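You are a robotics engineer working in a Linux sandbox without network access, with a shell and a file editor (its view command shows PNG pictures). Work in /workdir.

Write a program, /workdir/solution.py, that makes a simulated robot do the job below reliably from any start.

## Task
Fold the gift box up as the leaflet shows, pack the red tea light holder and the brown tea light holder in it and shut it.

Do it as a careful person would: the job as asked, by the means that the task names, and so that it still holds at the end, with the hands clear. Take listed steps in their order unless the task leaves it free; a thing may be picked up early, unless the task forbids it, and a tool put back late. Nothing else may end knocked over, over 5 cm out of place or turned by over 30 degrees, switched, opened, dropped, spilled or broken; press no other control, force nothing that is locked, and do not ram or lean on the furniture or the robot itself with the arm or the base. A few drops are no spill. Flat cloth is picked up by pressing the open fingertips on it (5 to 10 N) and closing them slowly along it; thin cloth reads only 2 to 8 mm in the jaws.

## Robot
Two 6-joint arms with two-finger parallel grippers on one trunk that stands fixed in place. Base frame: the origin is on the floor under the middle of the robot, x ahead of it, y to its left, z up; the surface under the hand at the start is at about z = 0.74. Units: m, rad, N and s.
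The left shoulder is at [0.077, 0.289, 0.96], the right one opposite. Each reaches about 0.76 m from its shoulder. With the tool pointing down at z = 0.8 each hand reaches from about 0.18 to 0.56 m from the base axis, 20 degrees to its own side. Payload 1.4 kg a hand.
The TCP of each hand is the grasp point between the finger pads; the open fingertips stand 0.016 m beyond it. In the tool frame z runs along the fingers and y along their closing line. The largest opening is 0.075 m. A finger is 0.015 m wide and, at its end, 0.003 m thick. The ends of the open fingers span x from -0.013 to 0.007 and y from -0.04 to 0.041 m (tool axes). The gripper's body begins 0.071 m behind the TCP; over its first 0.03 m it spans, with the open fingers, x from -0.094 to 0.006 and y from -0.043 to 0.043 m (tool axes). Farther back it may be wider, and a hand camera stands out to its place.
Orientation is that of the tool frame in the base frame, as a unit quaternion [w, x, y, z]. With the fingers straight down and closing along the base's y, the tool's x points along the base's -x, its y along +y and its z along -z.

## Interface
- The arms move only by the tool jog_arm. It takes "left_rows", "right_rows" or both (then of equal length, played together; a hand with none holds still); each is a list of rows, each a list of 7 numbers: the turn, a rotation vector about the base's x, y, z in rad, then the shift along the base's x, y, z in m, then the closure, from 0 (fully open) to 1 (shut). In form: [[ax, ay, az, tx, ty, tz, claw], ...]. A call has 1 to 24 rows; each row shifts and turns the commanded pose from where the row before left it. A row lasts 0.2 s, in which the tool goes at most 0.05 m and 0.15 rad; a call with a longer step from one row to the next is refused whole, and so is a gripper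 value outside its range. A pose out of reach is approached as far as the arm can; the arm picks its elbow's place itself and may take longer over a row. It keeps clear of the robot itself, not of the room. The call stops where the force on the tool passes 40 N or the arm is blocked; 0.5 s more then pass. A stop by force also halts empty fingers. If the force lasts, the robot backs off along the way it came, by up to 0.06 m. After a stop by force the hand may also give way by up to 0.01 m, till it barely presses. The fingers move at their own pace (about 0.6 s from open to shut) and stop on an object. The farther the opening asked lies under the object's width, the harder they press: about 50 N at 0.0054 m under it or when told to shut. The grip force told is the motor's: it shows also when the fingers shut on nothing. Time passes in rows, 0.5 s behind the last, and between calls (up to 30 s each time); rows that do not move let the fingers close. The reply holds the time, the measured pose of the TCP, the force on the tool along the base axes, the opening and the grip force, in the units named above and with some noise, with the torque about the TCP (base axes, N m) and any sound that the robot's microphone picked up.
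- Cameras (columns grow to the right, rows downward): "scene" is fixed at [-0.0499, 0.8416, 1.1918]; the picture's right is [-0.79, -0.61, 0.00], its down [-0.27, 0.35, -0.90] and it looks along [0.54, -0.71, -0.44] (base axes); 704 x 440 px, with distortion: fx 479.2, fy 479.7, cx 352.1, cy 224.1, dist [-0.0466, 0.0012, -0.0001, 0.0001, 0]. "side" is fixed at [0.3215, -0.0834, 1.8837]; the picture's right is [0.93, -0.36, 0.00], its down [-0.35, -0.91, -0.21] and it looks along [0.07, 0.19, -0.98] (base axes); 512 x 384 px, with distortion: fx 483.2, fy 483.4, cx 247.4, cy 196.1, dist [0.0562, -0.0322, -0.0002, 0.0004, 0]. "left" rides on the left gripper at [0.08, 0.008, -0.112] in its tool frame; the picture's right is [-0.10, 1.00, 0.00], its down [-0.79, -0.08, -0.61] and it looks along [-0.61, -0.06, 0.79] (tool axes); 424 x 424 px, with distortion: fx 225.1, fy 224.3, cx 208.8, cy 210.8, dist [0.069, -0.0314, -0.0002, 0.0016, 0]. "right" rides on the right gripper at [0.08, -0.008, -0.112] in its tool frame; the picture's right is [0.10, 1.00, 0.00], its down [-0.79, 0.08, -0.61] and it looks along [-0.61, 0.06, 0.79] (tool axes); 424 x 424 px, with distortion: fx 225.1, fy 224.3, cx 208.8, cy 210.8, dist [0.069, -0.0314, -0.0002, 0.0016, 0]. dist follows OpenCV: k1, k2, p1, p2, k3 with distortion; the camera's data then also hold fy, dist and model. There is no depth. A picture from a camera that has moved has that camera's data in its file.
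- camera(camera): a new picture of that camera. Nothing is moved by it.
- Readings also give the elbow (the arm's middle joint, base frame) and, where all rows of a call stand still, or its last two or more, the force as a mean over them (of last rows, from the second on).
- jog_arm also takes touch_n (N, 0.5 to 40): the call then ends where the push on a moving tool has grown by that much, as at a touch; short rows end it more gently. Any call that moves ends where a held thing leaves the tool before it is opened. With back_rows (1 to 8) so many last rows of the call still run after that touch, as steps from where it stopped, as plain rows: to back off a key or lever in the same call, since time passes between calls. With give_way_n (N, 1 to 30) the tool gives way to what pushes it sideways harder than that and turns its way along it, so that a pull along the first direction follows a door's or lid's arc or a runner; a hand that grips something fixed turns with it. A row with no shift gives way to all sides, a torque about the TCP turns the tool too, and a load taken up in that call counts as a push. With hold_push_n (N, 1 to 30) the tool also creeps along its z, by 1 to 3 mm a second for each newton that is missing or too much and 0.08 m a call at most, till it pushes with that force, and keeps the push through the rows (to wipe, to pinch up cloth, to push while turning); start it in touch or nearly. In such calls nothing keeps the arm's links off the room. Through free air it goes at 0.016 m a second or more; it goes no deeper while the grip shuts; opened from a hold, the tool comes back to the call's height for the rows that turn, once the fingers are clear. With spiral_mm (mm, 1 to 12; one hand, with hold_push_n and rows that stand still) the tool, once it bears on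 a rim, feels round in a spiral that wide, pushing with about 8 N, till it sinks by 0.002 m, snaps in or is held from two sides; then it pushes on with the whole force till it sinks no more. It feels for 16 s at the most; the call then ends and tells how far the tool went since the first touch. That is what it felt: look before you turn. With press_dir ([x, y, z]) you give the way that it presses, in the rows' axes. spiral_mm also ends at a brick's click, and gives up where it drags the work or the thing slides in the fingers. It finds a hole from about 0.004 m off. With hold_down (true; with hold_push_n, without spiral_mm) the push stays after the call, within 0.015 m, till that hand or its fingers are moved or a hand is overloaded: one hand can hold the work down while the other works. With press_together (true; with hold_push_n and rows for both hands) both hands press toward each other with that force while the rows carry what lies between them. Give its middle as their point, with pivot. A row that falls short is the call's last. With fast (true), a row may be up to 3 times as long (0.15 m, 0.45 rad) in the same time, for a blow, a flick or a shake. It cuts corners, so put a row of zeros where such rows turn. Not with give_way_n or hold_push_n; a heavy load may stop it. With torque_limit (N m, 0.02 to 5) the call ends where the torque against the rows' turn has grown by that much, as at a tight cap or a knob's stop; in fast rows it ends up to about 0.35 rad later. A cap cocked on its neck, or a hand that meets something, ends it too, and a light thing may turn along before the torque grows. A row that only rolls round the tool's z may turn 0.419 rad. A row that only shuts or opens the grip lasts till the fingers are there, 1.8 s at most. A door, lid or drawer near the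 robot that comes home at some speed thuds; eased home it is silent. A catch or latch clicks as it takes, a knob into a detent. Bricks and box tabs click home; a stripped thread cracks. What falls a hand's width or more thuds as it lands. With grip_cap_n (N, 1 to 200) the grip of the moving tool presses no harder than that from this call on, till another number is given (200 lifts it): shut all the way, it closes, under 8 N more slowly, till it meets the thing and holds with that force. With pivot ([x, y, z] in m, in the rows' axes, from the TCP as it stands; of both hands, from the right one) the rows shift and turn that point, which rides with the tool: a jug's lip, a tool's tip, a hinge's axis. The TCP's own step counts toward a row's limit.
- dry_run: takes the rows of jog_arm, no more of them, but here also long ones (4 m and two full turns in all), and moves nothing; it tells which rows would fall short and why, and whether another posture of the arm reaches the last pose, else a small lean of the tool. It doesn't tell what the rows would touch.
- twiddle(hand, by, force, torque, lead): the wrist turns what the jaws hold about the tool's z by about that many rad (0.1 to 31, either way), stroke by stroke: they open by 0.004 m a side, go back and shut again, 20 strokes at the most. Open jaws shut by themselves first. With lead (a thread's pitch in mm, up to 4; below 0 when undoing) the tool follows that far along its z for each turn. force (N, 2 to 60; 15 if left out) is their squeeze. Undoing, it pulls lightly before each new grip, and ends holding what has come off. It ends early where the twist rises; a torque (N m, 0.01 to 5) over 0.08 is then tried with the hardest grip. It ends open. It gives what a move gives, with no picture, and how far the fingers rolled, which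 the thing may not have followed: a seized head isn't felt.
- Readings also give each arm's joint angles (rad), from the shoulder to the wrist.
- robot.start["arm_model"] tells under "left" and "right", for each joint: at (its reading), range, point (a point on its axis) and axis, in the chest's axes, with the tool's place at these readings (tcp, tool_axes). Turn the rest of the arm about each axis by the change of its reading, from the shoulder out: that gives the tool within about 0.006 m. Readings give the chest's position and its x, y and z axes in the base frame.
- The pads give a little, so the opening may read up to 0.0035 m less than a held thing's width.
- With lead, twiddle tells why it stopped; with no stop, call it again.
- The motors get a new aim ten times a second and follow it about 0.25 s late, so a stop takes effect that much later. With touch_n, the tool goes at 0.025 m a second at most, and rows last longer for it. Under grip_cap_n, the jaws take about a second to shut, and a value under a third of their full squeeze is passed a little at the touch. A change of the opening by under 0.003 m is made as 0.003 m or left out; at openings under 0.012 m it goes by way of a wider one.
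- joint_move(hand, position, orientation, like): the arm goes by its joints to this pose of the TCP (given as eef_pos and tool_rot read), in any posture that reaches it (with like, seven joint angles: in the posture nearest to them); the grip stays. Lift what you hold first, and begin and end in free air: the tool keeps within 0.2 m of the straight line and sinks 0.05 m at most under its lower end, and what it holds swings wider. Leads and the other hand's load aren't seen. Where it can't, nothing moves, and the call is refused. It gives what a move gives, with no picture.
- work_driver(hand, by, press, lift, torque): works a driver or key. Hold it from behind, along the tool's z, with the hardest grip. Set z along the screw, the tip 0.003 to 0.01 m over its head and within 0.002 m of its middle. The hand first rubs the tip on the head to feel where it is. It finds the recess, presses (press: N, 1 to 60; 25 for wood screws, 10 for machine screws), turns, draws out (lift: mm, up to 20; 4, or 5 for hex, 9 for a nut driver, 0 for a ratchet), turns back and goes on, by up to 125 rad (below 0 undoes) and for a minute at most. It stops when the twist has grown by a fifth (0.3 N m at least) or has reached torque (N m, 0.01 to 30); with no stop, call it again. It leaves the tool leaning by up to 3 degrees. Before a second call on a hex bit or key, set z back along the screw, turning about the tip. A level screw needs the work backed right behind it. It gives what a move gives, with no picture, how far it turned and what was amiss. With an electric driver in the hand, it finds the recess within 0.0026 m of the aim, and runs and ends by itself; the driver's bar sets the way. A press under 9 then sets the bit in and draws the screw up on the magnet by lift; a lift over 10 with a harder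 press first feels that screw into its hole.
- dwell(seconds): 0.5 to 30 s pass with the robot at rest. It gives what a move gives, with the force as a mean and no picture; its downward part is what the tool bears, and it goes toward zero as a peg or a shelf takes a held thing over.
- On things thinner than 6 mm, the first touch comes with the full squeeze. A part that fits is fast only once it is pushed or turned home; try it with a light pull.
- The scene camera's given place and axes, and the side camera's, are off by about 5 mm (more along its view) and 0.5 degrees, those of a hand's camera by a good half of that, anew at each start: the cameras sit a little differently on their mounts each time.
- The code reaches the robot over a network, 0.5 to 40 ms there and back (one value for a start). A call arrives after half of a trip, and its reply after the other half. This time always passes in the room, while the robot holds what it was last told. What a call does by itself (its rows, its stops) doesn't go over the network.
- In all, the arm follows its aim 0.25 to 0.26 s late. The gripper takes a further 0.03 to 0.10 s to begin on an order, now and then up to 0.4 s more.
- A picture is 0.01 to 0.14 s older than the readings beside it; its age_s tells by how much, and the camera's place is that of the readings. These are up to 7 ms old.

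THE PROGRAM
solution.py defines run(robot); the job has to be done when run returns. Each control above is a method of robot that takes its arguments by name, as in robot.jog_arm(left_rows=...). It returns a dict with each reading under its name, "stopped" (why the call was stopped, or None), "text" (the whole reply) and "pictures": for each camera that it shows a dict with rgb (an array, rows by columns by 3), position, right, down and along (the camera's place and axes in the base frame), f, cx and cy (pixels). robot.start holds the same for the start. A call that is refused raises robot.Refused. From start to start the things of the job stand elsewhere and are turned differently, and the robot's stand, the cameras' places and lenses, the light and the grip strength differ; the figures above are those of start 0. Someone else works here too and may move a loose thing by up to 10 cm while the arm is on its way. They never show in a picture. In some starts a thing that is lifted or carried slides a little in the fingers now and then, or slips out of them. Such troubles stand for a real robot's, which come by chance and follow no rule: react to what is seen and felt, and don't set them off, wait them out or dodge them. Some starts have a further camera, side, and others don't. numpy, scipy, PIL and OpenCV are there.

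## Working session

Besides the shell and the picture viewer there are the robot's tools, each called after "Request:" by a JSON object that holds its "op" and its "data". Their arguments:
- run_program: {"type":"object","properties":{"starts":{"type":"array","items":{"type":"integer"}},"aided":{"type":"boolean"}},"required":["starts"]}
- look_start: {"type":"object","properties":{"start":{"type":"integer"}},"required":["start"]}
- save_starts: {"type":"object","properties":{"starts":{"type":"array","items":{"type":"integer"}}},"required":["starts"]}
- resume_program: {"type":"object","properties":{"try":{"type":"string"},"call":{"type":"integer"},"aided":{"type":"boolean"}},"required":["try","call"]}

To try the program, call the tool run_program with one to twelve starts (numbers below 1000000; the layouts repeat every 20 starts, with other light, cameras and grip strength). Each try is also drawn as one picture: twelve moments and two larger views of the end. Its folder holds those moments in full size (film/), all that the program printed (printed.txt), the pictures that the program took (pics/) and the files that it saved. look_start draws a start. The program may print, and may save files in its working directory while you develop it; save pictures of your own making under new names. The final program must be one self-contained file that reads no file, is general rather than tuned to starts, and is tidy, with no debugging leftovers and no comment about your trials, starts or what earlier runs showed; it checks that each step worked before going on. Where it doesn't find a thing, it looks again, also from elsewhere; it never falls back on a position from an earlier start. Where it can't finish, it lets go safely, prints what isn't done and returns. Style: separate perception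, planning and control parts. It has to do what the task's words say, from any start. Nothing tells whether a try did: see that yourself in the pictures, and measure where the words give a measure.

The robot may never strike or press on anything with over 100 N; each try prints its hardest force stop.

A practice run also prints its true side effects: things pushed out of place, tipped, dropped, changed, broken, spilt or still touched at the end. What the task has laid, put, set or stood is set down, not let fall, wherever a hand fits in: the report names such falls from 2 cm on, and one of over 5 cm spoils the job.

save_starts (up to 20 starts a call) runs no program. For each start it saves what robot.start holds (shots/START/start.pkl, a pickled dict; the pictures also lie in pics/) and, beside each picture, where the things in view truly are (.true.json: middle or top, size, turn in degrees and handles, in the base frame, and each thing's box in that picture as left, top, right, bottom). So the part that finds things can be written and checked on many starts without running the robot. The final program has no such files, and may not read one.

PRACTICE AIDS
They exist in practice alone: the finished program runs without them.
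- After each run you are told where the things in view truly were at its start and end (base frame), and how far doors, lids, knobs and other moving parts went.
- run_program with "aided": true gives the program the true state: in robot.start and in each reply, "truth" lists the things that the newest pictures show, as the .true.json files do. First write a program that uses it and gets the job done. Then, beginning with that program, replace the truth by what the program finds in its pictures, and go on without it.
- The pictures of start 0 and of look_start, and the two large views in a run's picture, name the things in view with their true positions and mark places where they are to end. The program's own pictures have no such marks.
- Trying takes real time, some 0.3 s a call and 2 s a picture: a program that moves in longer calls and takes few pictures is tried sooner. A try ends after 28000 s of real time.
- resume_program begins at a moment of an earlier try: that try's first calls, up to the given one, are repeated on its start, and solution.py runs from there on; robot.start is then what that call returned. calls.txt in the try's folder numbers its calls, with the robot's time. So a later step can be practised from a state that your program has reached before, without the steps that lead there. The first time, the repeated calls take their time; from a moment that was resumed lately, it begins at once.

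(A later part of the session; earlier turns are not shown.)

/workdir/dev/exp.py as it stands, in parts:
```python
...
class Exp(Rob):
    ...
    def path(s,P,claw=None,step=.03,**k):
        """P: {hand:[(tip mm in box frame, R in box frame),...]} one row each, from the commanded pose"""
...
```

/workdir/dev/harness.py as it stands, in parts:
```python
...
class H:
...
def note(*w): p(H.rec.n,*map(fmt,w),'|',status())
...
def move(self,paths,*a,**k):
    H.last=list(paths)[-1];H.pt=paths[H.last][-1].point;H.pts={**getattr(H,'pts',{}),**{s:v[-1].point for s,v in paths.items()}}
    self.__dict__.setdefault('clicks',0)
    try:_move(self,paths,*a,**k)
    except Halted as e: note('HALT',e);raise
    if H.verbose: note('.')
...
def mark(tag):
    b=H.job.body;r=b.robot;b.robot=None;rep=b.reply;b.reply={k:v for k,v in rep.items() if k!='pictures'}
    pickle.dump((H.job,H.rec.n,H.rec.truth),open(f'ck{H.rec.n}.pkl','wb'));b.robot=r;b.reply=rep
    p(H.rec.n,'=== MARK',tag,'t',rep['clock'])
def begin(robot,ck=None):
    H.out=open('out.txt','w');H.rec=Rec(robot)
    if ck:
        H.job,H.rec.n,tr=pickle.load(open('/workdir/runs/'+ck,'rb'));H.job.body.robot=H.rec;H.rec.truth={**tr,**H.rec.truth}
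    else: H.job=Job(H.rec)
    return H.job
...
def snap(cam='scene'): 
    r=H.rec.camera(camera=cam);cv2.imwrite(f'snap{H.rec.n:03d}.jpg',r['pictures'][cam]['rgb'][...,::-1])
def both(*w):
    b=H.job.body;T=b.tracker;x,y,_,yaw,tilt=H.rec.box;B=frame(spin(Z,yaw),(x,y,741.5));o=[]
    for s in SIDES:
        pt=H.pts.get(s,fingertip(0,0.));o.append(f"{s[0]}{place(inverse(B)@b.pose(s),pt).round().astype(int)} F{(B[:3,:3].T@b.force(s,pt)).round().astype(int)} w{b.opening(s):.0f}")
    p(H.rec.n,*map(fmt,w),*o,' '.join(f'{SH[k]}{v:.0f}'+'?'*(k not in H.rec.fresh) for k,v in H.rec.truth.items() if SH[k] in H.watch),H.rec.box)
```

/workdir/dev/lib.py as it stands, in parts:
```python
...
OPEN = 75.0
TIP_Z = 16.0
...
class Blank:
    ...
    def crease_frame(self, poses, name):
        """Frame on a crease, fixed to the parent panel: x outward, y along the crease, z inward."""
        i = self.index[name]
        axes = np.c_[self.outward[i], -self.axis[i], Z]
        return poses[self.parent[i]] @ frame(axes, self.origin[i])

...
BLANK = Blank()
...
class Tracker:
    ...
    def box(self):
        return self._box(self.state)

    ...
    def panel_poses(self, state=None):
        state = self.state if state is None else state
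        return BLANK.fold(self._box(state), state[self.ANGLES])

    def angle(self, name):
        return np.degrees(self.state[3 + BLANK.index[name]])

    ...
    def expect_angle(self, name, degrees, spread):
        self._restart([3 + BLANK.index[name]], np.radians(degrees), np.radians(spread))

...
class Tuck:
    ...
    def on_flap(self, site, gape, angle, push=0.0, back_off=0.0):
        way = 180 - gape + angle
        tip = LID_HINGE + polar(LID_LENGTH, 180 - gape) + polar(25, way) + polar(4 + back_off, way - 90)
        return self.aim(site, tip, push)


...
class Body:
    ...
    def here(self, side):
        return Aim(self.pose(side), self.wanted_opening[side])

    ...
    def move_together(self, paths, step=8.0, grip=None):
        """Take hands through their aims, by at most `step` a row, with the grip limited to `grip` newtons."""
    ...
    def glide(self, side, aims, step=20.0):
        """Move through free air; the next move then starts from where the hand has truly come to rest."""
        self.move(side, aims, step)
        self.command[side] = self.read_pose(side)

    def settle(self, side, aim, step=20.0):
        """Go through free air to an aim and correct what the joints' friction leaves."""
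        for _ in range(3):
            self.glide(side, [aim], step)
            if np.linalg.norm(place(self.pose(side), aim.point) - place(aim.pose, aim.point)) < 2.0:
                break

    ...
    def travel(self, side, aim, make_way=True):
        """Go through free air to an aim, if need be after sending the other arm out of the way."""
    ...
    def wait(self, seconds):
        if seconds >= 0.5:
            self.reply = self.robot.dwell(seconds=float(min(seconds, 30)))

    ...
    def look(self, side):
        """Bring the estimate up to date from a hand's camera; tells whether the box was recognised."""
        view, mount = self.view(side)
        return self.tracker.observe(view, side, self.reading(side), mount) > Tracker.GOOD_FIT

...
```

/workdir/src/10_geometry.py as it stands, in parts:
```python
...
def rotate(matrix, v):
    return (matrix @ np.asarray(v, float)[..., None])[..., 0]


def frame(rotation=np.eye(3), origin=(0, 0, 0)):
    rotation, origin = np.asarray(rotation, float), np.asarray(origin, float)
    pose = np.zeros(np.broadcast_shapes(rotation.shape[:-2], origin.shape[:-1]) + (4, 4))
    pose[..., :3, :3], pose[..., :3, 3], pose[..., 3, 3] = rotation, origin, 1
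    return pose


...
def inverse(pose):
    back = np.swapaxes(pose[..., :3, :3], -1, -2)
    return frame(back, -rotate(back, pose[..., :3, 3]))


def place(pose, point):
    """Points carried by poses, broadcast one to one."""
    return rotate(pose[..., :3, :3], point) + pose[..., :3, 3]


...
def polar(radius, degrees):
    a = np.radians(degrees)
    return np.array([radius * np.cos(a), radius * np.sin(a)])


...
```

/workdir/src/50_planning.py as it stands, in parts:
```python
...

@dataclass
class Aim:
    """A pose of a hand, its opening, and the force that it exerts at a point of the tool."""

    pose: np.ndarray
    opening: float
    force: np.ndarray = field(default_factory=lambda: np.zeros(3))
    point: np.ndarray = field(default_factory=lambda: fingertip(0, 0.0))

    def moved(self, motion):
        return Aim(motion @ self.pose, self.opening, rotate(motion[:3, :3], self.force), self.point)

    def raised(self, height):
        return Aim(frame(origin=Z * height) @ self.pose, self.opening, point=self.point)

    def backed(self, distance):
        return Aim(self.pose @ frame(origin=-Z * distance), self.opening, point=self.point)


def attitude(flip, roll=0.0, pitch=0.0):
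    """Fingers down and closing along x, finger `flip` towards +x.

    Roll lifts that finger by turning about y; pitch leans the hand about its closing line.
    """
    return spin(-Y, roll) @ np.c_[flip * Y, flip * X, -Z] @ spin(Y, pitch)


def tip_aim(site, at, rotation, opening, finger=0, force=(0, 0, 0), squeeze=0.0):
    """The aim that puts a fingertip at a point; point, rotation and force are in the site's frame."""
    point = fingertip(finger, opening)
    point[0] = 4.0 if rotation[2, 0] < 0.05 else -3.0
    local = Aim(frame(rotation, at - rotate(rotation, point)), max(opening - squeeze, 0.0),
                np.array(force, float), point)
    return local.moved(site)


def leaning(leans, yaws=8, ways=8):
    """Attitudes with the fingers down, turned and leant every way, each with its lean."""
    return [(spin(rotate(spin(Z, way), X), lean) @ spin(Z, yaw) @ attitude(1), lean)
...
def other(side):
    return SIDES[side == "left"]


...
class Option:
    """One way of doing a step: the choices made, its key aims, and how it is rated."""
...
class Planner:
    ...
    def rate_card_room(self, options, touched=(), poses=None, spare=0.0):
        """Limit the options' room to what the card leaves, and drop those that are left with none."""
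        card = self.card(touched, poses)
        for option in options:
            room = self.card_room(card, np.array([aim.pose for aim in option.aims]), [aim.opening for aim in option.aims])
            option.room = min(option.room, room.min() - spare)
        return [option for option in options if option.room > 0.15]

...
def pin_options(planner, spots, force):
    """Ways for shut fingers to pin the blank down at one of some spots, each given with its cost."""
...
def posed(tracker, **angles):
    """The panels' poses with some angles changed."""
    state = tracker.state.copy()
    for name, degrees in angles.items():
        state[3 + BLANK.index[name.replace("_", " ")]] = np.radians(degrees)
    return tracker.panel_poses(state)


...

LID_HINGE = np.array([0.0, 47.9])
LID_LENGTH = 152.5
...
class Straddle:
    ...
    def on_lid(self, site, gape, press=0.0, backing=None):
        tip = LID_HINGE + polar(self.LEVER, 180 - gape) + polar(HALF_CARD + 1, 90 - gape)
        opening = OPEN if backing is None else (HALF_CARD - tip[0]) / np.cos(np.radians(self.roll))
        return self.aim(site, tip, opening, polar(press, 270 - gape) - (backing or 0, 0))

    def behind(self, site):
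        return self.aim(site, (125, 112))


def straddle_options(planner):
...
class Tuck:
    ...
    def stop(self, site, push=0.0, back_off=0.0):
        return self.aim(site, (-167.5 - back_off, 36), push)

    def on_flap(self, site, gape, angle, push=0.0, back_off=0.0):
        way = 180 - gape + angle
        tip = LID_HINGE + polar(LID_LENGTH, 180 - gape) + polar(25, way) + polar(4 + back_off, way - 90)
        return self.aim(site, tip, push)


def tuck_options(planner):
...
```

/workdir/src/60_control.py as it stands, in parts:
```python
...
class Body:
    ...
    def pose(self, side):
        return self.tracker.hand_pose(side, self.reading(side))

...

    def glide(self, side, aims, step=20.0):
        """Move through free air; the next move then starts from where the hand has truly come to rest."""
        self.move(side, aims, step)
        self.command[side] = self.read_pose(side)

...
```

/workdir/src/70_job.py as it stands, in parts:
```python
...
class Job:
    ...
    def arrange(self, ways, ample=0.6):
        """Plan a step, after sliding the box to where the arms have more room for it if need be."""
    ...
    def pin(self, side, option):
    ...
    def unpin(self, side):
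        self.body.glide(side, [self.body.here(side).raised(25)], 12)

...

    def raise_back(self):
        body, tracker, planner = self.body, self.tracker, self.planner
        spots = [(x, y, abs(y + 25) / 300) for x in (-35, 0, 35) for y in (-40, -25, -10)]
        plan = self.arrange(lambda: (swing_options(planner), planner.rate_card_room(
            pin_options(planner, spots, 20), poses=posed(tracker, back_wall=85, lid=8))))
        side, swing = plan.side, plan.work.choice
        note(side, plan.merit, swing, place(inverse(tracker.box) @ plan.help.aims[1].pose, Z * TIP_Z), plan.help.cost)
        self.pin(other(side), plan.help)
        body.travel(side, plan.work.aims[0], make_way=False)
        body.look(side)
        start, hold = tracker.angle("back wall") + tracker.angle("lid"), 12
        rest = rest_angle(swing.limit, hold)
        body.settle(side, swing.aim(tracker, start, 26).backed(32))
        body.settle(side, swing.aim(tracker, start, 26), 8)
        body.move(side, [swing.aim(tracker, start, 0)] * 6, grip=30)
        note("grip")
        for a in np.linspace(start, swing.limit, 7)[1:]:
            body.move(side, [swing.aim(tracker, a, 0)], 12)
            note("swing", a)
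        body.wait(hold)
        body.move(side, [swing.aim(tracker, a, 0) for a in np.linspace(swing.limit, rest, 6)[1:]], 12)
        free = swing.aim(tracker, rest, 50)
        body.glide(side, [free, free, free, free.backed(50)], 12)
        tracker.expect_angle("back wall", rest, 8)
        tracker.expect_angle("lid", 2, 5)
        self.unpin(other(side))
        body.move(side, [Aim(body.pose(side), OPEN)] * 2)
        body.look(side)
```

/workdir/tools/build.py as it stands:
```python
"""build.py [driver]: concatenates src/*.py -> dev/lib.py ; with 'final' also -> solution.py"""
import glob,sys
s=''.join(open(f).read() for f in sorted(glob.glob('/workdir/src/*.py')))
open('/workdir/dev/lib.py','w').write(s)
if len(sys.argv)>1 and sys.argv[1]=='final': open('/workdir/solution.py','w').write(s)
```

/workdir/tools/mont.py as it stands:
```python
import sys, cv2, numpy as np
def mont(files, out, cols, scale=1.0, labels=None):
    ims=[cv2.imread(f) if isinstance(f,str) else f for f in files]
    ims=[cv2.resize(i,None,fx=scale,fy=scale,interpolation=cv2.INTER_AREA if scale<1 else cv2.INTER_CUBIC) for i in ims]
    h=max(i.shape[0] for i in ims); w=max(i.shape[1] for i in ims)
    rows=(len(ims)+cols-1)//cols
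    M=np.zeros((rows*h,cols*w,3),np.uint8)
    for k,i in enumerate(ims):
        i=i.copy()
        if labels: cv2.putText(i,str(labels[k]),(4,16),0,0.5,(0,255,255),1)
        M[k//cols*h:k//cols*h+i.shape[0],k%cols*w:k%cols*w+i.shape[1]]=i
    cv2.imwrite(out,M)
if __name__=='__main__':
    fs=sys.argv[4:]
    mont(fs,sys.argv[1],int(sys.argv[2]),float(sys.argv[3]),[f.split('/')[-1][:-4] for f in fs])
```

Request:
{"op": "resume_program", "data": {"try": "040_start15", "call": 450, "aided": true}}

```text
start 15: the program ran to its end; ended at 1117 s after 76 calls; force stops 0; side effects: none; picture: runs/042_start15/film.png
truly, at the start (base frame, m): gift box middle [0.368, 0.016, 0.741], turned 3.0 degrees; tea light holder middle [0.296, -0.259, 0.749], turned -158.0 degrees; gift box inside top [0.368, 0.017, 0.743], turned 3.0 degrees; tea light holder middle [0.489, -0.215, 0.749], turned 74.0 degrees; gift box left side middle [0.257, 0.009, 0.741], turned to 0.0 degrees (shut 90.0, open 0.0); gift box inner wall middle [0.377, -0.144, 0.741], turned to 0.0 degrees (shut 90.0, open 0.0); maple band middle [0.325, -0.393, 0.746], turned -90.0 degrees; gift box left back ear middle [0.252, 0.114, 0.741], turned to 0.0 degrees (shut 90.0, open 0.0); mill head middle [0.435, -0.393, 0.759], turned -90.0 degrees; gift box wall top middle [0.376, -0.117, 0.741], turned to -0.0 degrees (shut 90.0, open 0.0); gift box left front ear middle [0.264, -0.098, 0.741], turned to -0.0 degrees (shut 90.0, open 0.0); gift box back wall middle [0.362, 0.121, 0.741], turned to -0.0 degrees (shut 90.0, open 0.0); gift box front wall middle [0.374, -0.09, 0.741], turned to -0.0 degrees (shut 90.0, open 0.0); gift box left lid wing middle [0.256, 0.219,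 0.741], turned to 0.0 degrees (shut 90.0, open 0.0); mill collar middle [0.355, -0.488, 0.748], turned -90.0 degrees; gift box right front ear middle [0.484, -0.085, 0.741], turned to -0.0 degrees (shut 90.0, open 0.0)
truly, at the end (base frame, m): gift box middle [0.374, 0.028, 0.741], turned -1.0 degrees; tea light holder middle [0.296, -0.259, 0.749], turned -158.0 degrees; gift box inside top [0.374, 0.03, 0.743], turned -1.0 degrees; tea light holder middle [0.489, -0.215, 0.749], turned 74.0 degrees; gift box right side middle [0.461, 0.027, 0.766], turned to 88.8 degrees (shut 90.0, open 0.0); gift box inner wall middle [0.373, -0.047, 0.767], turned to 96.7 degrees (shut 90.0, open 0.0); gift box wall top middle [0.373, -0.051, 0.79], turned to 82.4 degrees (shut 90.0, open 0.0); gift box front wall middle [0.373, -0.054, 0.766], turned to 89.4 degrees (shut 90.0, open 0.0); gift box right back ear middle [0.435, 0.109, 0.766], turned to 83.3 degrees (shut 90.0, open 0.0); gift box lid flap middle [0.377, 0.302, 0.83], turned to 59.8 degrees (shut 90.0, open 0.0); gift box left side middle [0.287, 0.029, 0.766], turned to 88.8 degrees (shut 90.0, open 0.0); gift box back wall middle [0.375, 0.132, 0.75], turned to 20.9 degrees (shut 90.0, open 0.0); gift box left back ear middle [0.315, 0.11, 0.766], turned to 83.0 degrees (shut 90.0, open 0.0); gift box left lid wing middle [0.295, 0.224, 0.803], turned to 92.3 degrees (shut 90.0, open 0.0); gift box lid middle [0.376, 0.227, 0.785], turned to -1.0 degrees (shut 90.0, open 0.0); gift box right lid wing middle [0.458, 0.222, 0.803], turned to 90.9 degrees (shut 90.0, open 0.0)
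truly, parts that move: gift box left side turns from 90 (shut) to 0 (open) degrees: 0 at the start, 0 to 89 on the way, 88.8 at the end; gift box inner wall turns from 90 (shut) to 0 (open) degrees: 0 at the start, 0 to 97 on the way, 96.7 at the end; gift box left back ear turns from 90 (shut) to 0 (open) degrees: 0 at the start, 0 to 86.2 on the way, 83 at the end; gift box wall top turns from 90 (shut) to 0 (open) degrees: -0 at the start, -0 to 82.4 on the way, 82.4 at the end; gift box left front ear turns from 90 (shut) to 0 (open) degrees: -0 at the start, -0 to 89.6 on the way, 89.6 at the end; gift box back wall turns from 90 (shut) to 0 (open) degrees: -0 at the start, -0.1 to 52.3 on the way, 20.9 at the end; gift box front wall turns from 90 (shut) to 0 (open) degrees: -0 at the start, -0 to 89.5 on the way, 89.4 at the end; gift box left lid wing turns from 90 (shut) to 0 (open) degrees: 0 at the start, 0 to 154.3 on the way, 92.3 at the end
```

```bash
cd /workdir; tools/r 1 200 | grep -v "rest"
```

```text
/workdir/runs/042_start15
{'front': 228, 'back': 573}
450 slide left Pinch(name='near side', flip=-1, pitch=0, along=0) [384.  32.] 0.0 1.0 | l [ -1.9 276.5  41.8] F[0 0 0] w73 | RW91 P61
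453   look l q0.82 jump [-5 -5 -4]  box [335  20] 7 (335, 19, 0, 7.0, 0)
462   look l q0.74 jump [0 2 1]  box [380  32] 0 (380, 32, 1, 0.0, 0)
462 near wing left Stroke(length=39.7, lead=0, flip=-1, pitch=0, along=0, roll=38) 0.9 | l [-83.2   2.8  96.1] F[0 0 0] w75 | RW91? P61?
464   look l q0.90 jump [1 1 4]  box [380  32] 0 (380, 32, 1, 0.0, 0)
469 grip 22.4 62.4 | l [-57.8 217.5   3.9] F[  3   1 -25] w62 | RW91 P61
470 top 54.1 49.6 | l [-62.6 214.6  11.9] F[  1   1 -25] w52 | LW51 RW91 P61
473   look l q0.84 jump [2 1 0]  box [379  32] 0 (380, 32, 1, 0.0, 0)
479 grip 30.1 64.0 | l [-50.6 215.    5.9] F[  3   1 -26] w64 | LW22 RW91 P61
480 top 93.8 40.4 | l [-53.  213.   12.4] F[  1   1 -24] w40 | LW97 RW91 P61
483   look l q0.90 jump [2 1 0]  box [379  31] 0 (380, 32, 1, 0.0, 0)
487 grip 40.4 67.7 | l [-41.9 214.3   6.2] F[  3   1 -24] w68 | LW47 RW91 P61
488 top 125.0 33.5 | l [-41.5 212.   14.4] F[  1   1 -24] w32 | LW123 RW91 P61
491   look l q0.78 jump [1 1 0]  box [380  32] 0 (380, 32, 1, 0.0, 0)
496 grip 44.5 66.5 | l [-38.4 215.6   5.7] F[  3   1 -25] w66 | LW63 RW91 P61
497 top 155.0 20.2 | l [-36.8 212.9  14.6] F[  0   2 -25] w19 | LW154 RW91 P61
501   look l q0.76 jump [2 0 0]  box [380  32] 0 (380, 32, 1, 0.0, 0)
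501 === MARK near t 1031.3
501 left 0.5 Swing(flip=1, pitch=-24, along=0, limit=64) [35.  -6.8  4. ] 0.2 | l [-39.  216.4  42.8] F[0 0 0] w75 | LW92 RW91 P61
504   look r q0.83 jump [-3 -1 -1]  box [380  32] 0 (380, 32, 1, 0.0, 0)
511   look l q0.74 jump [-2  8  0]  box [380  29] -0 (380, 32, 0, 0.0, 0)
514 grip | l [ -1.4 286.6  16.9] F[-1  1  2] w2 | LW92 RW91 P61
515 swing 11.3 | l [ -1.7 282.1  50.4] F[-1  1  3] w2 | B6 LW92 D5 RW91 P60
516 swing 21.9 | l [ -1.7 271.7  83.7] F[-1  0  5] w2 | B12 LW92 D10 RW91 P59
517 swing 32.4 | l [ -1.  254.4 117.5] F[-1 -1  3] w2 | B21 LW92 D13 RW91 P58
518 swing 42.9 | l [ -0.1 230.9 149.6] F[-1 -1  1] w2 | B32 LW92 D14 RW91 P57
519 swing 53.5 | l [  0.8 203.9 173.9] F[-1 -2  1] w2 | B42 LW92 D14 RW91 P57
520 swing 64.0 | l [  2.3 172.4 194.5] F[-1 -2  1] w2 | B52 LW92 D14 RW91 P57
526   look l q0.94 jump [ 0 -2  1]  box [374  26] -1 (374, 28, 0, -1.0, 0)
526 === MARK back t 1116.9
wall 132 clock 1116.9 n 526
```

```bash
cd /workdir; python3 - <<'E'
s=open('src/50_planning.py').read()
old=s[s.index("@dataclass\nclass Swing"):s.index("LID_HINGE = ")]
new='''@dataclass
class Swing:
    """The jaws lift the lid by its flap until a gap stays under it; one finger then pushes it upright."""

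    flip: int
    pitch: float
    along: float
    roll: float

    LIFT = 52.0

    def lifting(self, tracker, elevation, opening):
        give = min(elevation / 2.2, 14)
        site = BLANK.crease_frame(posed(tracker, back_wall=elevation - give, lid=give), "flap")
        flap = tracker.angle("flap") - give / 4
        x, z = polar(16, flap)
        return tip_aim(site, (x, self.along, z), attitude(self.flip, flap - 90, self.pitch), opening)

    def pushing(self, site, start):
        """Aims from behind the lid's edge, under it and up; the site is the back wall's crease."""
        under = max(start - 8, 2.5)
        tips = [polar(240, under), polar(190, under + 1)] + [polar(174, a) for a in np.linspace(start + 10, 104, 8)]
        return [tip_aim(site, (x, self.along, z), attitude(self.flip, self.roll, self.pitch), OPEN, self.flip,
                        (-push, 0, 0)) for (x, z), push in zip(tips, np.linspace(0, 2, len(tips)))]


def swing_options(planner):
    tracker, options = planner.tracker, []
    site = BLANK.crease_frame(tracker.panel_poses(), "back wall")
    for choice in product((1, -1), (0, -12, 12, -24, 24), (0, -30, 30), (-42, -34)):
        swing = Swing(*choice)
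        first = swing.lifting(tracker, 0, 26)
        aims = [first.backed(45), first, swing.lifting(tracker, swing.LIFT, 0), *swing.pushing(site, 14)[::3]]
        options.append(Option(swing, aims, abs(swing.pitch) / 100 + abs(swing.along) / 400 + (swing.roll + 42) / 60))
    return planner.rate_card_room(options, ["flap", "lid"])


'''
s=s.replace(old,new)
open('src/50_planning.py','w').write(s)

s=open('src/70_job.py').read()
old=s[s.index("    def raise_back"):]
new='''    def elevation(self):
        return self.tracker.angle("back wall") + self.tracker.angle("lid")

    def lift_lid(self, side, swing):
        body, tracker, start, rest = self.body, self.tracker, self.elevation(), 14
        body.settle(side, swing.lifting(tracker, start, 26).backed(32))
        body.settle(side, swing.lifting(tracker, start, 26), 8)
        body.move(side, [swing.lifting(tracker, start, 0)] * 6, grip=30)
        body.move(side, [swing.lifting(tracker, a, 0) for a in np.linspace(start, swing.LIFT, 8)], 12)
        body.wait(4)
        note("lifted")
        body.move(side, [swing.lifting(tracker, a, 0) for a in np.linspace(swing.LIFT, rest, 5)], 12)
        free = swing.lifting(tracker, rest, 45)
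        body.glide(side, [free, free, free, Aim(free.backed(50).pose, OPEN)], 12)
        tracker.expect_angle("back wall", rest, 5)
        tracker.expect_angle("lid", 0, 3)
        body.look(side)

    def push_lid_up(self, side, swing):
        body, tracker = self.body, self.tracker
        aims = swing.pushing(self.site("back wall"), self.elevation())
        body.glide(side, [aims[0].raised(75)])
        body.settle(side, aims[0], 12)
        for aim in aims[1:]:
            body.move(side, [aim], 10)
            note("push")
        body.wait(12)
        back = rotate(tracker.box[:3, :3], Y)
        body.glide(side, [aims[-1].moved(frame(origin=back * 175 - Z * 15)),
                          aims[-1].moved(frame(origin=back * 200 + Z * 50))], 14)
        tracker.expect_angle("back wall", 52, 8)
        tracker.expect_angle("lid", 2, 4)
        body.look(side)

    def raise_back(self):
        body, tracker, planner = self.body, self.tracker, self.planner
        spots = [(x, y, abs(y + 25) / 300) for x in (-35, 0, 35) for y in (-40, -25, -10)]
        plan = self.arrange(lambda: (swing_options(planner), planner.rate_card_room(
            pin_options(planner, spots, 20), poses=posed(tracker, back_wall=90, lid=20))))
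        side, swing = plan.side, plan.work.choice
        note(side, plan.merit, swing, place(inverse(tracker.box) @ plan.help.aims[1].pose, Z * TIP_Z), plan.help.cost)
        self.pin(other(side), plan.help)
        body.travel(side, plan.work.aims[0], make_way=False)
        body.look(side)
        self.lift_lid(side, swing)
        self.push_lid_up(side, swing)
        self.unpin(other(side))

    def shut(self):
        body, tracker, planner = self.body, self.tracker, self.planner
        plan = self.arrange(lambda: (straddle_options(planner), tuck_options(planner)))
        rear, front, straddle, tuck = plan.side, other(plan.side), plan.work.choice, plan.help.choice
        note(rear, plan.merit, straddle, tuck)
        body.travel(front, plan.help.aims[0])
        body.look(front)
        site = self.site("back wall")
        body.settle(front, tuck.stop(site, 0, 10), 10)
        body.move(front, [tuck.stop(site)])
        body.travel(rear, straddle.behind(site), make_way=False)
        body.look(rear)
        site = self.site("back wall")
        both("behind")
        for gape in (110, 90, 75, 60, 45, 35, 25):
            body.move_together({front: [tuck.stop(site, 2)], rear: [straddle.on_lid(site, gape, 3)]}, 10)
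            both("gape", gape)
        body.wait(8)
        self.keep = rear, front, straddle, tuck
'''
s=s.replace(old,new)
open('src/70_job.py','w').write(s)
s=open('dev/harness.py').read()
s+='lib.both=both\n'
open('dev/harness.py','w').write(s)
E
python3 tools/build.py;  cat > solution.py <<'E'
import sys; sys.path.insert(0,'/workdir/dev')
from harness import *
@guarded
def run(robot):
    j=begin(robot,'042_start15/ck501.pkl');b=j.body;H.cheat=True;H.watch='B D LW RW P LB RB'.split()
    j.raise_back();mark('back')
    j.shut();snap();mark('gape')
E
```

```text
(no output)
```

Request:
{"op": "resume_program", "data": {"try": "042_start15", "call": 501, "aided": true}}

```text
start 15: the program ran to its end; ended at 1152 s after 52 calls; force stops 0; side effects: gift front is still touched; gift lid is still touched; picture: runs/043_start15/film.png
truly, at the start (base frame, m): gift box middle [0.368, 0.016, 0.741], turned 3.0 degrees; tea light holder middle [0.296, -0.259, 0.749], turned -158.0 degrees; gift box inside top [0.368, 0.017, 0.743], turned 3.0 degrees; tea light holder middle [0.489, -0.215, 0.749], turned 74.0 degrees; gift box left side middle [0.257, 0.009, 0.741], turned to 0.0 degrees (shut 90.0, open 0.0); gift box inner wall middle [0.377, -0.144, 0.741], turned to 0.0 degrees (shut 90.0, open 0.0); maple band middle [0.325, -0.393, 0.746], turned -90.0 degrees; gift box left back ear middle [0.252, 0.114, 0.741], turned to 0.0 degrees (shut 90.0, open 0.0); mill head middle [0.435, -0.393, 0.759], turned -90.0 degrees; gift box wall top middle [0.376, -0.117, 0.741], turned to -0.0 degrees (shut 90.0, open 0.0); gift box left front ear middle [0.264, -0.098, 0.741], turned to -0.0 degrees (shut 90.0, open 0.0); gift box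 back wall middle [0.362, 0.121, 0.741], turned to -0.0 degrees (shut 90.0, open 0.0); gift box front wall middle [0.374, -0.09, 0.741], turned to -0.0 degrees (shut 90.0, open 0.0); gift box left lid wing middle [0.256, 0.219, 0.741], turned to 0.0 degrees (shut 90.0, open 0.0); mill collar middle [0.355, -0.488, 0.748], turned -90.0 degrees; gift box right front ear middle [0.484, -0.085, 0.741], turned to -0.0 degrees (shut 90.0, open 0.0)
truly, at the end (base frame, m): gift box middle [0.377, 0.031, 0.741], turned -1.0 degrees; tea light holder middle [0.296, -0.259, 0.749], turned -158.0 degrees; gift box inside top [0.377, 0.033, 0.743], turned -1.0 degrees; tea light holder middle [0.489, -0.215, 0.749], turned 74.0 degrees; gift box wall top middle [0.375, -0.047, 0.79], turned to 82.5 degrees (shut 90.0, open 0.0); gift box front wall middle [0.375, -0.051, 0.766], turned to 89.5 degrees (shut 90.0, open 0.0); gift box inner wall middle [0.375, -0.043, 0.767], turned to 96.6 degrees (shut 90.0, open 0.0); gift box back wall middle [0.378, 0.113, 0.766], turned to 90.5 degrees (shut 90.0, open 0.0); gift box lid middle [0.377, 0.048, 0.83], turned to 57.3 degrees (shut 90.0, open 0.0); gift box right back ear middle [0.438, 0.108, 0.766], turned to 90.0 degrees (shut 90.0, open 0.0); gift box left back ear middle [0.318, 0.11, 0.766], turned to 90.0 degrees (shut 90.0, open 0.0); gift box lid flap middle [0.375, -0.034, 0.862], turned to 60.8 degrees (shut 90.0, open 0.0); gift box right lid wing middle [0.458, 0.034, 0.816], turned to 90.8 degrees (shut 90.0, open 0.0); gift box left lid wing middle [0.295, 0.037, 0.816], turned to 92.2 degrees (shut 90.0, open 0.0); gift box right side middle [0.464, 0.03, 0.766], turned to 88.8 degrees (shut 90.0, open 0.0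); gift box left side middle [0.29, 0.033, 0.766], turned to 88.8 degrees (shut 90.0, open 0.0)
truly, parts that move: gift box left side turns from 90 (shut) to 0 (open) degrees: 0 at the start, 0 to 89 on the way, 88.8 at the end; gift box inner wall turns from 90 (shut) to 0 (open) degrees: 0 at the start, 0 to 97 on the way, 96.6 at the end; gift box left back ear turns from 90 (shut) to 0 (open) degrees: 0 at the start, 0 to 90.1 on the way, 90 at the end; gift box wall top turns from 90 (shut) to 0 (open) degrees: -0 at the start, -0 to 82.5 on the way, 82.5 at the end; gift box left front ear turns from 90 (shut) to 0 (open) degrees: -0 at the start, -0 to -0 on the way, -0 at the end; gift box back wall turns from 90 (shut) to 0 (open) degrees: -0 at the start, -0.1 to 90.5 on the way, 90.5 at the end; gift box front wall turns from 90 (shut) to 0 (open) degrees: -0 at the start, -0 to 89.5 on the way, 89.5 at the end; gift box left lid wing turns from 90 (shut) to 0 (open) degrees: 0 at the start, 0 to 154.3 on the way, 92.2 at the end
```

```bash
cd /workdir; tools/r 1 200
```

```text
/workdir/runs/043_start15
501 left -0.1 Swing(flip=1, pitch=-12, along=30, roll=-42) [  4.  -10.    1.5] 0.2 | l [-76.5 216.   42.9] F[0 0 0] w75 | LB82 LW92 RB83 RW91 P61
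503   look r q0.84 jump [-2 -2  0]  box [380  33] 0 (380, 32, 1, 0.0, 0)
510   look l q0.84 jump [-2  8  0]  box [380  29] -0 (380, 32, 0, 0.0, 0)
517 lifted | l [-28.9 214.7 164.8] F[-1 -2  2] w2 | LB84 B37 LW92 D14 RB84 RW91? P58
520   look l q0.87 jump [-1  2  1]  box [380  29] -0 (380, 32, 0, 0.0, 0)
523 push | l [-33.4 271.4  13.1] F[0 0 1] w75 | LB83 B13 LW92 RB83 RW91 P61
524 push | l [-28.9 245.2  60.2] F[0 0 1] w75 | LB83 B22 LW92 D3 RB83 RW91 P61
525 push | l [-32.2 226.2  91.5] F[0 0 2] w75 | LB83 B30 LW92 D6 RB83 RW91 P61
526 push | l [-32.7 202.7 119.1] F[0 1 2] w75 | LB84 B38 LW92 D10 RB84 RW91 P61
527 push | l [-32.3 175.2 141.6] F[0 0 3] w75 | LB86 B50 LW92 D10 RB86 RW91 P61
528 push | l [-33.1 143.4 158.7] F[0 0 1] w75 | LB87 B62 LW92 D10 RB87 RW91 P61
529 push | l [-33.  107.8 167. ] F[0 1 2] w75 | LB88 B75 LW92 D10 RB88 RW91 P61
530 push | l [-33.3  69.6 174. ] F[0 1 2] w75 | LB89 B88 LW92 D10 RB89 RW91 P61
531 push | l [-31.6  36.1 170.2] F[ 0 -1  0] w75 | LB90 B90 LW92 D22 RB90 RW91 P61
534   look l q0.80 jump [ 2 -4 -3]  box [380  31] -0 (380, 32, 0, 0.0, 0)
535 === MARK back t 1121.8
535 left 1.0 Straddle(flip=1, pitch=0, along=0, roll=-32) Tuck(flip=1, pitch=0, along=0, roll=48) | r [-5.5 -9.8 21.2] F[0 0 0] w0 | LB85 B44 LW92 D9 RB85 RW91 P61
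538   look r q0.92 jump [-1  0  1]  box [378  32] -0 (378, 31, 0, 0.0, 0)
544   look l q0.67 jump [-9  1 -2]  box [378  30] -2 (378, 31, 0, 0.0, 0)
544 behind l[  2 242  91] F[0 0 0] w75 r[  0 -84  39] F[ 1  1 -1] w0 LB85? B44 LW92 D9 RB85 RW91 P61 (378, 31, 0, 0.0, 0)
545 gape 110 l[ -1  94 111] F[0 0 1] w75 r[  0 -83  37] F[1 2 0] w0 LB88 B75 LW92 D12 RB88 RW91 P61 (377, 31, 0, -1.0, 0)
546 gape 90 l[ -1  75 112] F[0 1 1] w75 r[  0 -83  37] F[1 2 0] w0 LB89 B84 LW92 D13 RB89 RW91 P61 (377, 31, 0, -1.0, 0)
547 gape 75 l[ -1  62 110] F[0 0 0] w75 r[  0 -83  37] F[1 2 0] w0 LB90 B90 LW92 D14 RB90 RW91 P61 (377, 31, 1, -1.0, 0)
548 gape 60 l[  0  52 103] F[ 0 -1 -1] w75 r[  0 -83  37] F[1 2 0] w0 LB90 B90 LW92 D24 RB90 RW91 P61 (377, 31, 1, -1.0, 0)
549 gape 45 l[ 0 39 95] F[ 0 -1 -1] w75 r[  0 -83  37] F[1 2 0] w0 LB90 B90 LW92 D38 RB90 RW91 P61 (377, 31, 0, -1.0, 0)
550 gape 35 l[ 1 33 88] F[-1  0 -1] w75 r[  0 -83  37] F[1 2 0] w0 LB90 B90 LW92 D46 RB90 RW91 P61 (377, 31, 0, -1.0, 0)
551 gape 25 l[ 1 28 79] F[ 0  0 -2] w75 r[  0 -83  37] F[1 2 0] w0 LB90 B90 LW92 D56 RB90 RW91 P61 (377, 31, 0, -1.0, 0)
553 === MARK gape t 1151.8
wall 74 clock 1151.8 n 553
```

```bash
cd /workdir; cat > solution.py <<'E'
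import sys; sys.path.insert(0,'/workdir/dev')
from harness import *
@guarded
def run(robot):
    j=begin(robot,'043_start15/ck553.pkl');b=j.body;H.cheat=True;H.watch='B D LW RW P'.split()
    rear,front,straddle,tuck=j.keep;T=j.tracker
    site=j.site('back wall')
    b.move(rear,[straddle.on_lid(site,18,3,0.)]*3);both('backed')
    b.glide(front,[tuck.stop(site,0,30),tuck.on_flap(site,25,60,0,22)],12);both('F ready')
    b.look(front);b.look(rear);site=j.site('back wall');g=180-j.elevation()
    for P,f in ((60,0),(75,1),(90,2),(105,3),(118,4)):
        b.move_together({rear:[straddle.on_lid(site,18,3,f)],front:[tuck.on_flap(site,g,P,f)]},6);both('push',g,P)
    snap(front)
    for d in (5,10,14):
        b.move_together({rear:[straddle.on_lid(site,18-d,3,f)],front:[tuck.on_flap(site,g-d,P,f)]},6);both('down',g-d)
    snap(front)
    b.move_together({rear:[straddle.on_lid(site,18-d,3,0.)]*2,front:[tuck.on_flap(site,g-d,80),tuck.on_flap(site,g-d,80).backed(45)]},6);both('out')
    for gg in (-2,-8):
        b.move(rear,[straddle.on_lid(site,gg,6,0.)]);both('press',gg)
    b.wait(10)
    b.glide(rear,[Aim(b.here(rear).raised(15).pose,OPEN),Aim(b.here(rear).raised(70).pose,OPEN)]);both('free')
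    b.wait(20);both('later');b.look(front);b.look(rear);mark('shut')
E
```

```text
(no output)
```

Request:
{"op": "resume_program", "data": {"try": "043_start15", "call": 553, "aided": true}}

```text
start 15: the program ran to its end; ended at 1203 s after 22 calls; force stops 0; side effects: gift lid is still touched; picture: runs/044_start15/film.png
truly, at the start (base frame, m): gift box middle [0.368, 0.016, 0.741], turned 3.0 degrees; tea light holder middle [0.296, -0.259, 0.749], turned -158.0 degrees; gift box inside top [0.368, 0.017, 0.743], turned 3.0 degrees; tea light holder middle [0.489, -0.215, 0.749], turned 74.0 degrees; gift box left side middle [0.257, 0.009, 0.741], turned to 0.0 degrees (shut 90.0, open 0.0); gift box inner wall middle [0.377, -0.144, 0.741], turned to 0.0 degrees (shut 90.0, open 0.0); maple band middle [0.325, -0.393, 0.746], turned -90.0 degrees; gift box left back ear middle [0.252, 0.114, 0.741], turned to 0.0 degrees (shut 90.0, open 0.0); mill head middle [0.435, -0.393, 0.759], turned -90.0 degrees; gift box wall top middle [0.376, -0.117, 0.741], turned to -0.0 degrees (shut 90.0, open 0.0); gift box left front ear middle [0.264, -0.098, 0.741], turned to -0.0 degrees (shut 90.0, open 0.0); gift box back wall middle [0.362, 0.121, 0.741], turned to -0.0 degrees (shut 90.0, open 0.0); gift box front wall middle [0.374, -0.09, 0.741], turned to -0.0 degrees (shut 90.0, open 0.0); gift box left lid wing middle [0.256, 0.219, 0.741], turned to 0.0 degrees (shut 90.0, open 0.0); mill collar middle [0.355, -0.488, 0.748], turned -90.0 degrees; gift box right front ear middle [0.484, -0.085, 0.741], turned to -0.0 degrees (shut 90.0, open 0.0)
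truly, at the end (base frame, m): gift box middle [0.374, -0.015, 0.741], turned 0.0 degrees; tea light holder middle [0.296, -0.259, 0.749], turned -158.0 degrees; gift box inside top [0.374, -0.013, 0.743], turned 0.0 degrees; tea light holder middle [0.489, -0.215, 0.749], turned 74.0 degrees; gift box lid middle [0.374, 0.054, 0.851], turned to 57.3 degrees (shut 90.0, open 0.0); gift box wall top middle [0.374, -0.093, 0.79], turned to 82.7 degrees (shut 90.0, open 0.0); gift box inner wall middle [0.374, -0.09, 0.767], turned to 96.4 degrees (shut 90.0, open 0.0); gift box front wall middle [0.374, -0.097, 0.766], turned to 89.4 degrees (shut 90.0, open 0.0); gift box left front ear middle [0.316, -0.093, 0.766], turned to 89.6 degrees (shut 90.0, open 0.0); gift box right lid wing middle [0.455, 0.037, 0.845], turned to 90.8 degrees (shut 90.0, open 0.0); gift box left lid wing middle [0.292, 0.037, 0.845], turned to 92.1 degrees (shut 90.0, open 0.0); gift box back wall middle [0.374, 0.079, 0.763], turned to 60.7 degrees (shut 90.0, open 0.0); gift box lid flap middle [0.374, -0.001, 0.923], turned to 49.2 degrees (shut 90.0, open 0.0); gift box right back ear middle [0.434, 0.065, 0.766], turned to 87.2 degrees (shut 90.0, open 0.0); gift box left back ear middle [0.314, 0.065, 0.766], turned to 87.2 degrees (shut 90.0, open 0.0); gift box right side middle [0.461, -0.015, 0.766], turned to 88.9 degrees (shut 90.0, open 0.0)
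truly, parts that move: gift box left side turns from 90 (shut) to 0 (open) degrees: 0 at the start, 0 to 88.9 on the way, 88.8 at the end; gift box inner wall turns from 90 (shut) to 0 (open) degrees: 0 at the start, 0 to 96.8 on the way, 96.4 at the end; gift box left back ear turns from 90 (shut) to 0 (open) degrees: 0 at the start, 0 to 90.1 on the way, 87.2 at the end; gift box wall top turns from 90 (shut) to 0 (open) degrees: -0 at the start, -0 to 82.7 on the way, 82.7 at the end; gift box left front ear turns from 90 (shut) to 0 (open) degrees: -0 at the start, -0 to 89.6 on the way, 89.6 at the end; gift box back wall turns from 90 (shut) to 0 (open) degrees: -0 at the start, -0.1 to 90.5 on the way, 60.7 at the end; gift box front wall turns from 90 (shut) to 0 (open) degrees: -0 at the start, -0 to 89.5 on the way, 89.4 at the end; gift box left lid wing turns from 90 (shut) to 0 (open) degrees: 0 at the start, 0 to 92.3 on the way, 92.1 at the end
```

```bash
cd /workdir; tools/r 1 200; d=$(ls -d runs/*|tail -1); python3 tools/mont.py view/a.png 3 0.55 $d/look*.jpg $d/snap*.jpg
```

```text
/workdir/runs/044_start15
554 backed l[ 2 27 71] F[ 0  0 -2] w66 r[  2 -83  37] F[1 2 0] w0 B90 LW92 D64 RW91 P61 (376, 31, 0, -1.0, 0)
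555 F ready l[ 2 27 71] F[ 0  0 -2] w66 r[  1 -93 116] F[0 0 0] w0 B90 LW92 D64 RW91 P61 (376, 31, 0, -1.0, 0)
556   look r q0.88 jump [ 2 -2  0]  box [375  32] -1 (376, 31, 0, -1.0, 0)
557   look l q0.79 jump [-2  6  3]  box [375  28] -1 (376, 31, 0, -1.0, 0)
558 push 25.0 60 l[-2 27 67] F[ 0  0 -1] w66 r[  3 -79 108] F[ 0  1 -1] w0 B90 LW92 D71 RW91 P61 (376, 30, 0, -1.0, 0)
559 push 25.0 75 l[-2 27 67] F[0 0 0] w66 r[  1 -73 104] F[ 1  2 -1] w0 B90 LW92 D71 RW91 P61 (376, 28, 0, -1.0, 0)
560 push 25.0 90 l[-2 27 68] F[0 0 0] w66 r[  2 -62 101] F[ 0  2 -1] w0 B90 LW92 D71 RW91 P61 (375, 25, 0, -1.0, 0)
561 push 25.0 105 l[-3 26 69] F[0 0 1] w66 r[  0 -51 100] F[0 1 0] w0 B90 LW92 D70 RW91 P61 (375, 23, 0, -1.0, 0)
562 push 25.0 118 l[-3 26 72] F[0 0 1] w66 r[  0 -38 102] F[0 2 0] w0 B90 LW92 D68 RW91 P61 (375, 19, 0, 0.0, 0)
564 down 20.0 l[-2 26 69] F[0 0 0] w66 r[  2 -38  92] F[0 1 0] w0 B90 LW92 D71 RW91 P61 (375, 18, 0, -1.0, 0)
565 down 15.0 l[-2 23 64] F[0 0 0] w69 r[  2 -40  80] F[0 0 0] w0 B90 LW92 D76 RW91 P61 (375, 19, 0, -1.0, 0)
566 down 11.0 l[-1 23 59] F[0 1 0] w69 r[  2 -40  70] F[0 0 0] w0 B90 LW92 D81 RW91 P61 (375, 19, 0, -1.0, 0)
568 out l[-1 31 55] F[0 3 0] w69 r[  -3 -102   85] F[ 0 -1  1] w0 B90 LW92 D85 RW91 P47 (375, 18, 0, 0.0, 0)
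569 press -2 l[-1 31 54] F[ 0  2 -4] w70 r[  -3 -102   85] F[ 0 -1  1] w0 B90 LW92 D85 RW91 P44 (375, 18, 0, 0.0, 0)
570 press -8 l[-1 31 54] F[ 0  1 -6] w70 r[  -3 -102   85] F[ 0 -1  1] w0 B90 LW92 D86 RW91 P39 (375, 18, 0, 0.0, 0)
572 free l[ -1  93 105] F[0 0 0] w72 r[ -2 -69  85] F[1 0 1] w0 B61 LW92 D57 RW91 P49 (374, -15, 0, 0.0, 0)
573 later l[ -1  92 106] F[0 0 0] w72 r[ -1 -69  86] F[0 0 1] w0 B61 LW92 D57 RW91 P49 (374, -15, 0, 0.0, 0)
574   look r q0.80 jump [0 0 0]  box [374 -14] -0 (374, -15, 0, 0.0, 0)
575   look l q0.69 jump [1 0 0]  box [373 -16] -0 (374, -15, 0, 0.0, 0)
575 === MARK shut t 1202.7
wall 26 clock 1202.7 n 575
```

```bash
cd /workdir; python3 - <<'E'
s=open('src/60_control.py').read()
s=s.replace('''    def glide(self''','''    def servo(self, aims, limit, step=6.0):
        """Go to an aim with each hand, leading it by the force it now exerts, up to a limit."""
        paths = {}
        for side, aim in aims.items():
            force = self.force(side, aim.point)
            paths[side] = [Aim(aim.pose, aim.opening, force * min(1, limit / np.linalg.norm(force)), aim.point)]
        self.move_together(paths, step)

    def glide(self''')
open('src/60_control.py','w').write(s)
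s=open('src/50_planning.py').read()
s=s.replace("polar(25, way) + polar(4 + back_off, way - 90)","polar(28, way) + polar(4 + back_off, way - 90)")
open('src/50_planning.py','w').write(s)
E
python3 tools/build.py; cat > solution.py <<'E'
import sys; sys.path.insert(0,'/workdir/dev')
from harness import *
@guarded
def run(robot):
    j=begin(robot,'043_start15/ck553.pkl');b=j.body;H.cheat=True;H.watch='B D LW RW P'.split()
    rear,front,straddle,tuck=j.keep;T=j.tracker;tuck.roll=35
    site=j.site('back wall')
    hold=straddle.on_lid(site,17,2,0.)
    b.move(rear,[hold]*3);both('backed')
    hold=Aim(b.pose(rear),hold.opening,point=hold.point)
    b.glide(front,[tuck.stop(site,0,30),tuck.on_flap(site,25,60,0,22)],12);both('F ready')
    b.look(front);site=j.site('back wall');g=180-j.elevation()
    b.settle(front,tuck.on_flap(site,g,60,0,6),8);both('near')
    for P in (65,78,91,104,116,116):
        b.servo({rear:hold,front:tuck.on_flap(site,g,P)},6);both('push',g,P)
    snap(front)
    for d in np.linspace(0,g-8,4)[1:]:
        low=hold.moved(frame(origin=-Z*d*1.0))
        b.servo({rear:low,front:tuck.on_flap(site,g-d,P-d/2)},6);both('down',g-d)
    snap(front)
    b.move_together({rear:[straddle.on_lid(site,17-d,2,0.)]*2,front:[tuck.on_flap(site,g-d,80),tuck.on_flap(site,g-d,80).backed(45)]},6);both('out')
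    for gg in (-4,-9):
        b.move(rear,[straddle.on_lid(site,gg,4,0.)]);both('press',gg)
    b.wait(10)
    b.glide(rear,[Aim(b.here(rear).raised(15).pose,OPEN),Aim(b.here(rear).raised(70).pose,OPEN)]);both('free')
    b.wait(20);both('later');b.look(front);b.look(rear);mark('shut')
E
```

```text
(no output)
```

Request:
{"op": "resume_program", "data": {"try": "043_start15", "call": 553, "aided": true}}

```text
start 15: the program ran to its end; ended at 1205 s after 24 calls; force stops 0; side effects: gift lid is still touched; picture: runs/045_start15/film.png
truly, at the start (base frame, m): gift box middle [0.368, 0.016, 0.741], turned 3.0 degrees; tea light holder middle [0.296, -0.259, 0.749], turned -158.0 degrees; gift box inside top [0.368, 0.017, 0.743], turned 3.0 degrees; tea light holder middle [0.489, -0.215, 0.749], turned 74.0 degrees; gift box left side middle [0.257, 0.009, 0.741], turned to 0.0 degrees (shut 90.0, open 0.0); gift box inner wall middle [0.377, -0.144, 0.741], turned to 0.0 degrees (shut 90.0, open 0.0); maple band middle [0.325, -0.393, 0.746], turned -90.0 degrees; gift box left back ear middle [0.252, 0.114, 0.741], turned to 0.0 degrees (shut 90.0, open 0.0); mill head middle [0.435, -0.393, 0.759], turned -90.0 degrees; gift box wall top middle [0.376, -0.117, 0.741], turned to -0.0 degrees (shut 90.0, open 0.0); gift box left front ear middle [0.264, -0.098, 0.741], turned to -0.0 degrees (shut 90.0, open 0.0); gift box back wall middle [0.362, 0.121, 0.741], turned to -0.0 degrees (shut 90.0, open 0.0); gift box front wall middle [0.374, -0.09, 0.741], turned to -0.0 degrees (shut 90.0, open 0.0); gift box left lid wing middle [0.256, 0.219, 0.741], turned to 0.0 degrees (shut 90.0, open 0.0); mill collar middle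 [0.355, -0.488, 0.748], turned -90.0 degrees; gift box right front ear middle [0.484, -0.085, 0.741], turned to -0.0 degrees (shut 90.0, open 0.0)
truly, at the end (base frame, m): gift box middle [0.377, -0.002, 0.741], turned 0.0 degrees; tea light holder middle [0.296, -0.259, 0.749], turned -158.0 degrees; gift box inside top [0.377, 0.0, 0.743], turned 0.0 degrees; tea light holder middle [0.489, -0.215, 0.749], turned 74.0 degrees; gift box lid middle [0.377, 0.063, 0.85], turned to 57.7 degrees (shut 90.0, open 0.0); gift box wall top middle [0.378, -0.08, 0.79], turned to 82.7 degrees (shut 90.0, open 0.0); gift box inner wall middle [0.378, -0.076, 0.767], turned to 96.4 degrees (shut 90.0, open 0.0); gift box front wall middle [0.378, -0.083, 0.766], turned to 89.4 degrees (shut 90.0, open 0.0); gift box left front ear middle [0.32, -0.08, 0.766], turned to 89.6 degrees (shut 90.0, open 0.0); gift box left lid wing middle [0.296, 0.045, 0.844], turned to 91.8 degrees (shut 90.0, open 0.0); gift box back wall middle [0.377, 0.091, 0.763], turned to 62.9 degrees (shut 90.0, open 0.0); gift box right lid wing middle [0.459, 0.046, 0.844], turned to 90.6 degrees (shut 90.0, open 0.0); gift box lid flap middle [0.377, 0.005, 0.92], turned to 49.2 degrees (shut 90.0, open 0.0); gift box left back ear middle [0.317, 0.078, 0.766], turned to 87.3 degrees (shut 90.0, open 0.0); gift box right back ear middle [0.437, 0.078, 0.766], turned to 87.3 degrees (shut 90.0, open 0.0); gift box left side middle [0.29, -0.002, 0.766], turned to 88.8 degrees (shut 90.0, open 0.0)
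truly, parts that move: gift box left side turns from 90 (shut) to 0 (open) degrees: 0 at the start, 0 to 88.8 on the way, 88.8 at the end; gift box inner wall turns from 90 (shut) to 0 (open) degrees: 0 at the start, 0 to 96.6 on the way, 96.4 at the end; gift box left back ear turns from 90 (shut) to 0 (open) degrees: 0 at the start, 0 to 90 on the way, 87.3 at the end; gift box wall top turns from 90 (shut) to 0 (open) degrees: -0 at the start, -0 to 82.7 on the way, 82.7 at the end; gift box left front ear turns from 90 (shut) to 0 (open) degrees: -0 at the start, -0 to 89.6 on the way, 89.6 at the end; gift box back wall turns from 90 (shut) to 0 (open) degrees: -0 at the start, -0 to 90.5 on the way, 62.9 at the end; gift box front wall turns from 90 (shut) to 0 (open) degrees: -0 at the start, -0 to 89.5 on the way, 89.4 at the end; gift box left lid wing turns from 90 (shut) to 0 (open) degrees: 0 at the start, 0 to 92.2 on the way, 91.8 at the end
/workdir/dev/lib.py:1325: RuntimeWarning: divide by zero encountered in scalar divide
  paths[side] = [Aim(aim.pose, aim.opening, force * min(1, limit / np.linalg.norm(force)), aim.point)]
```

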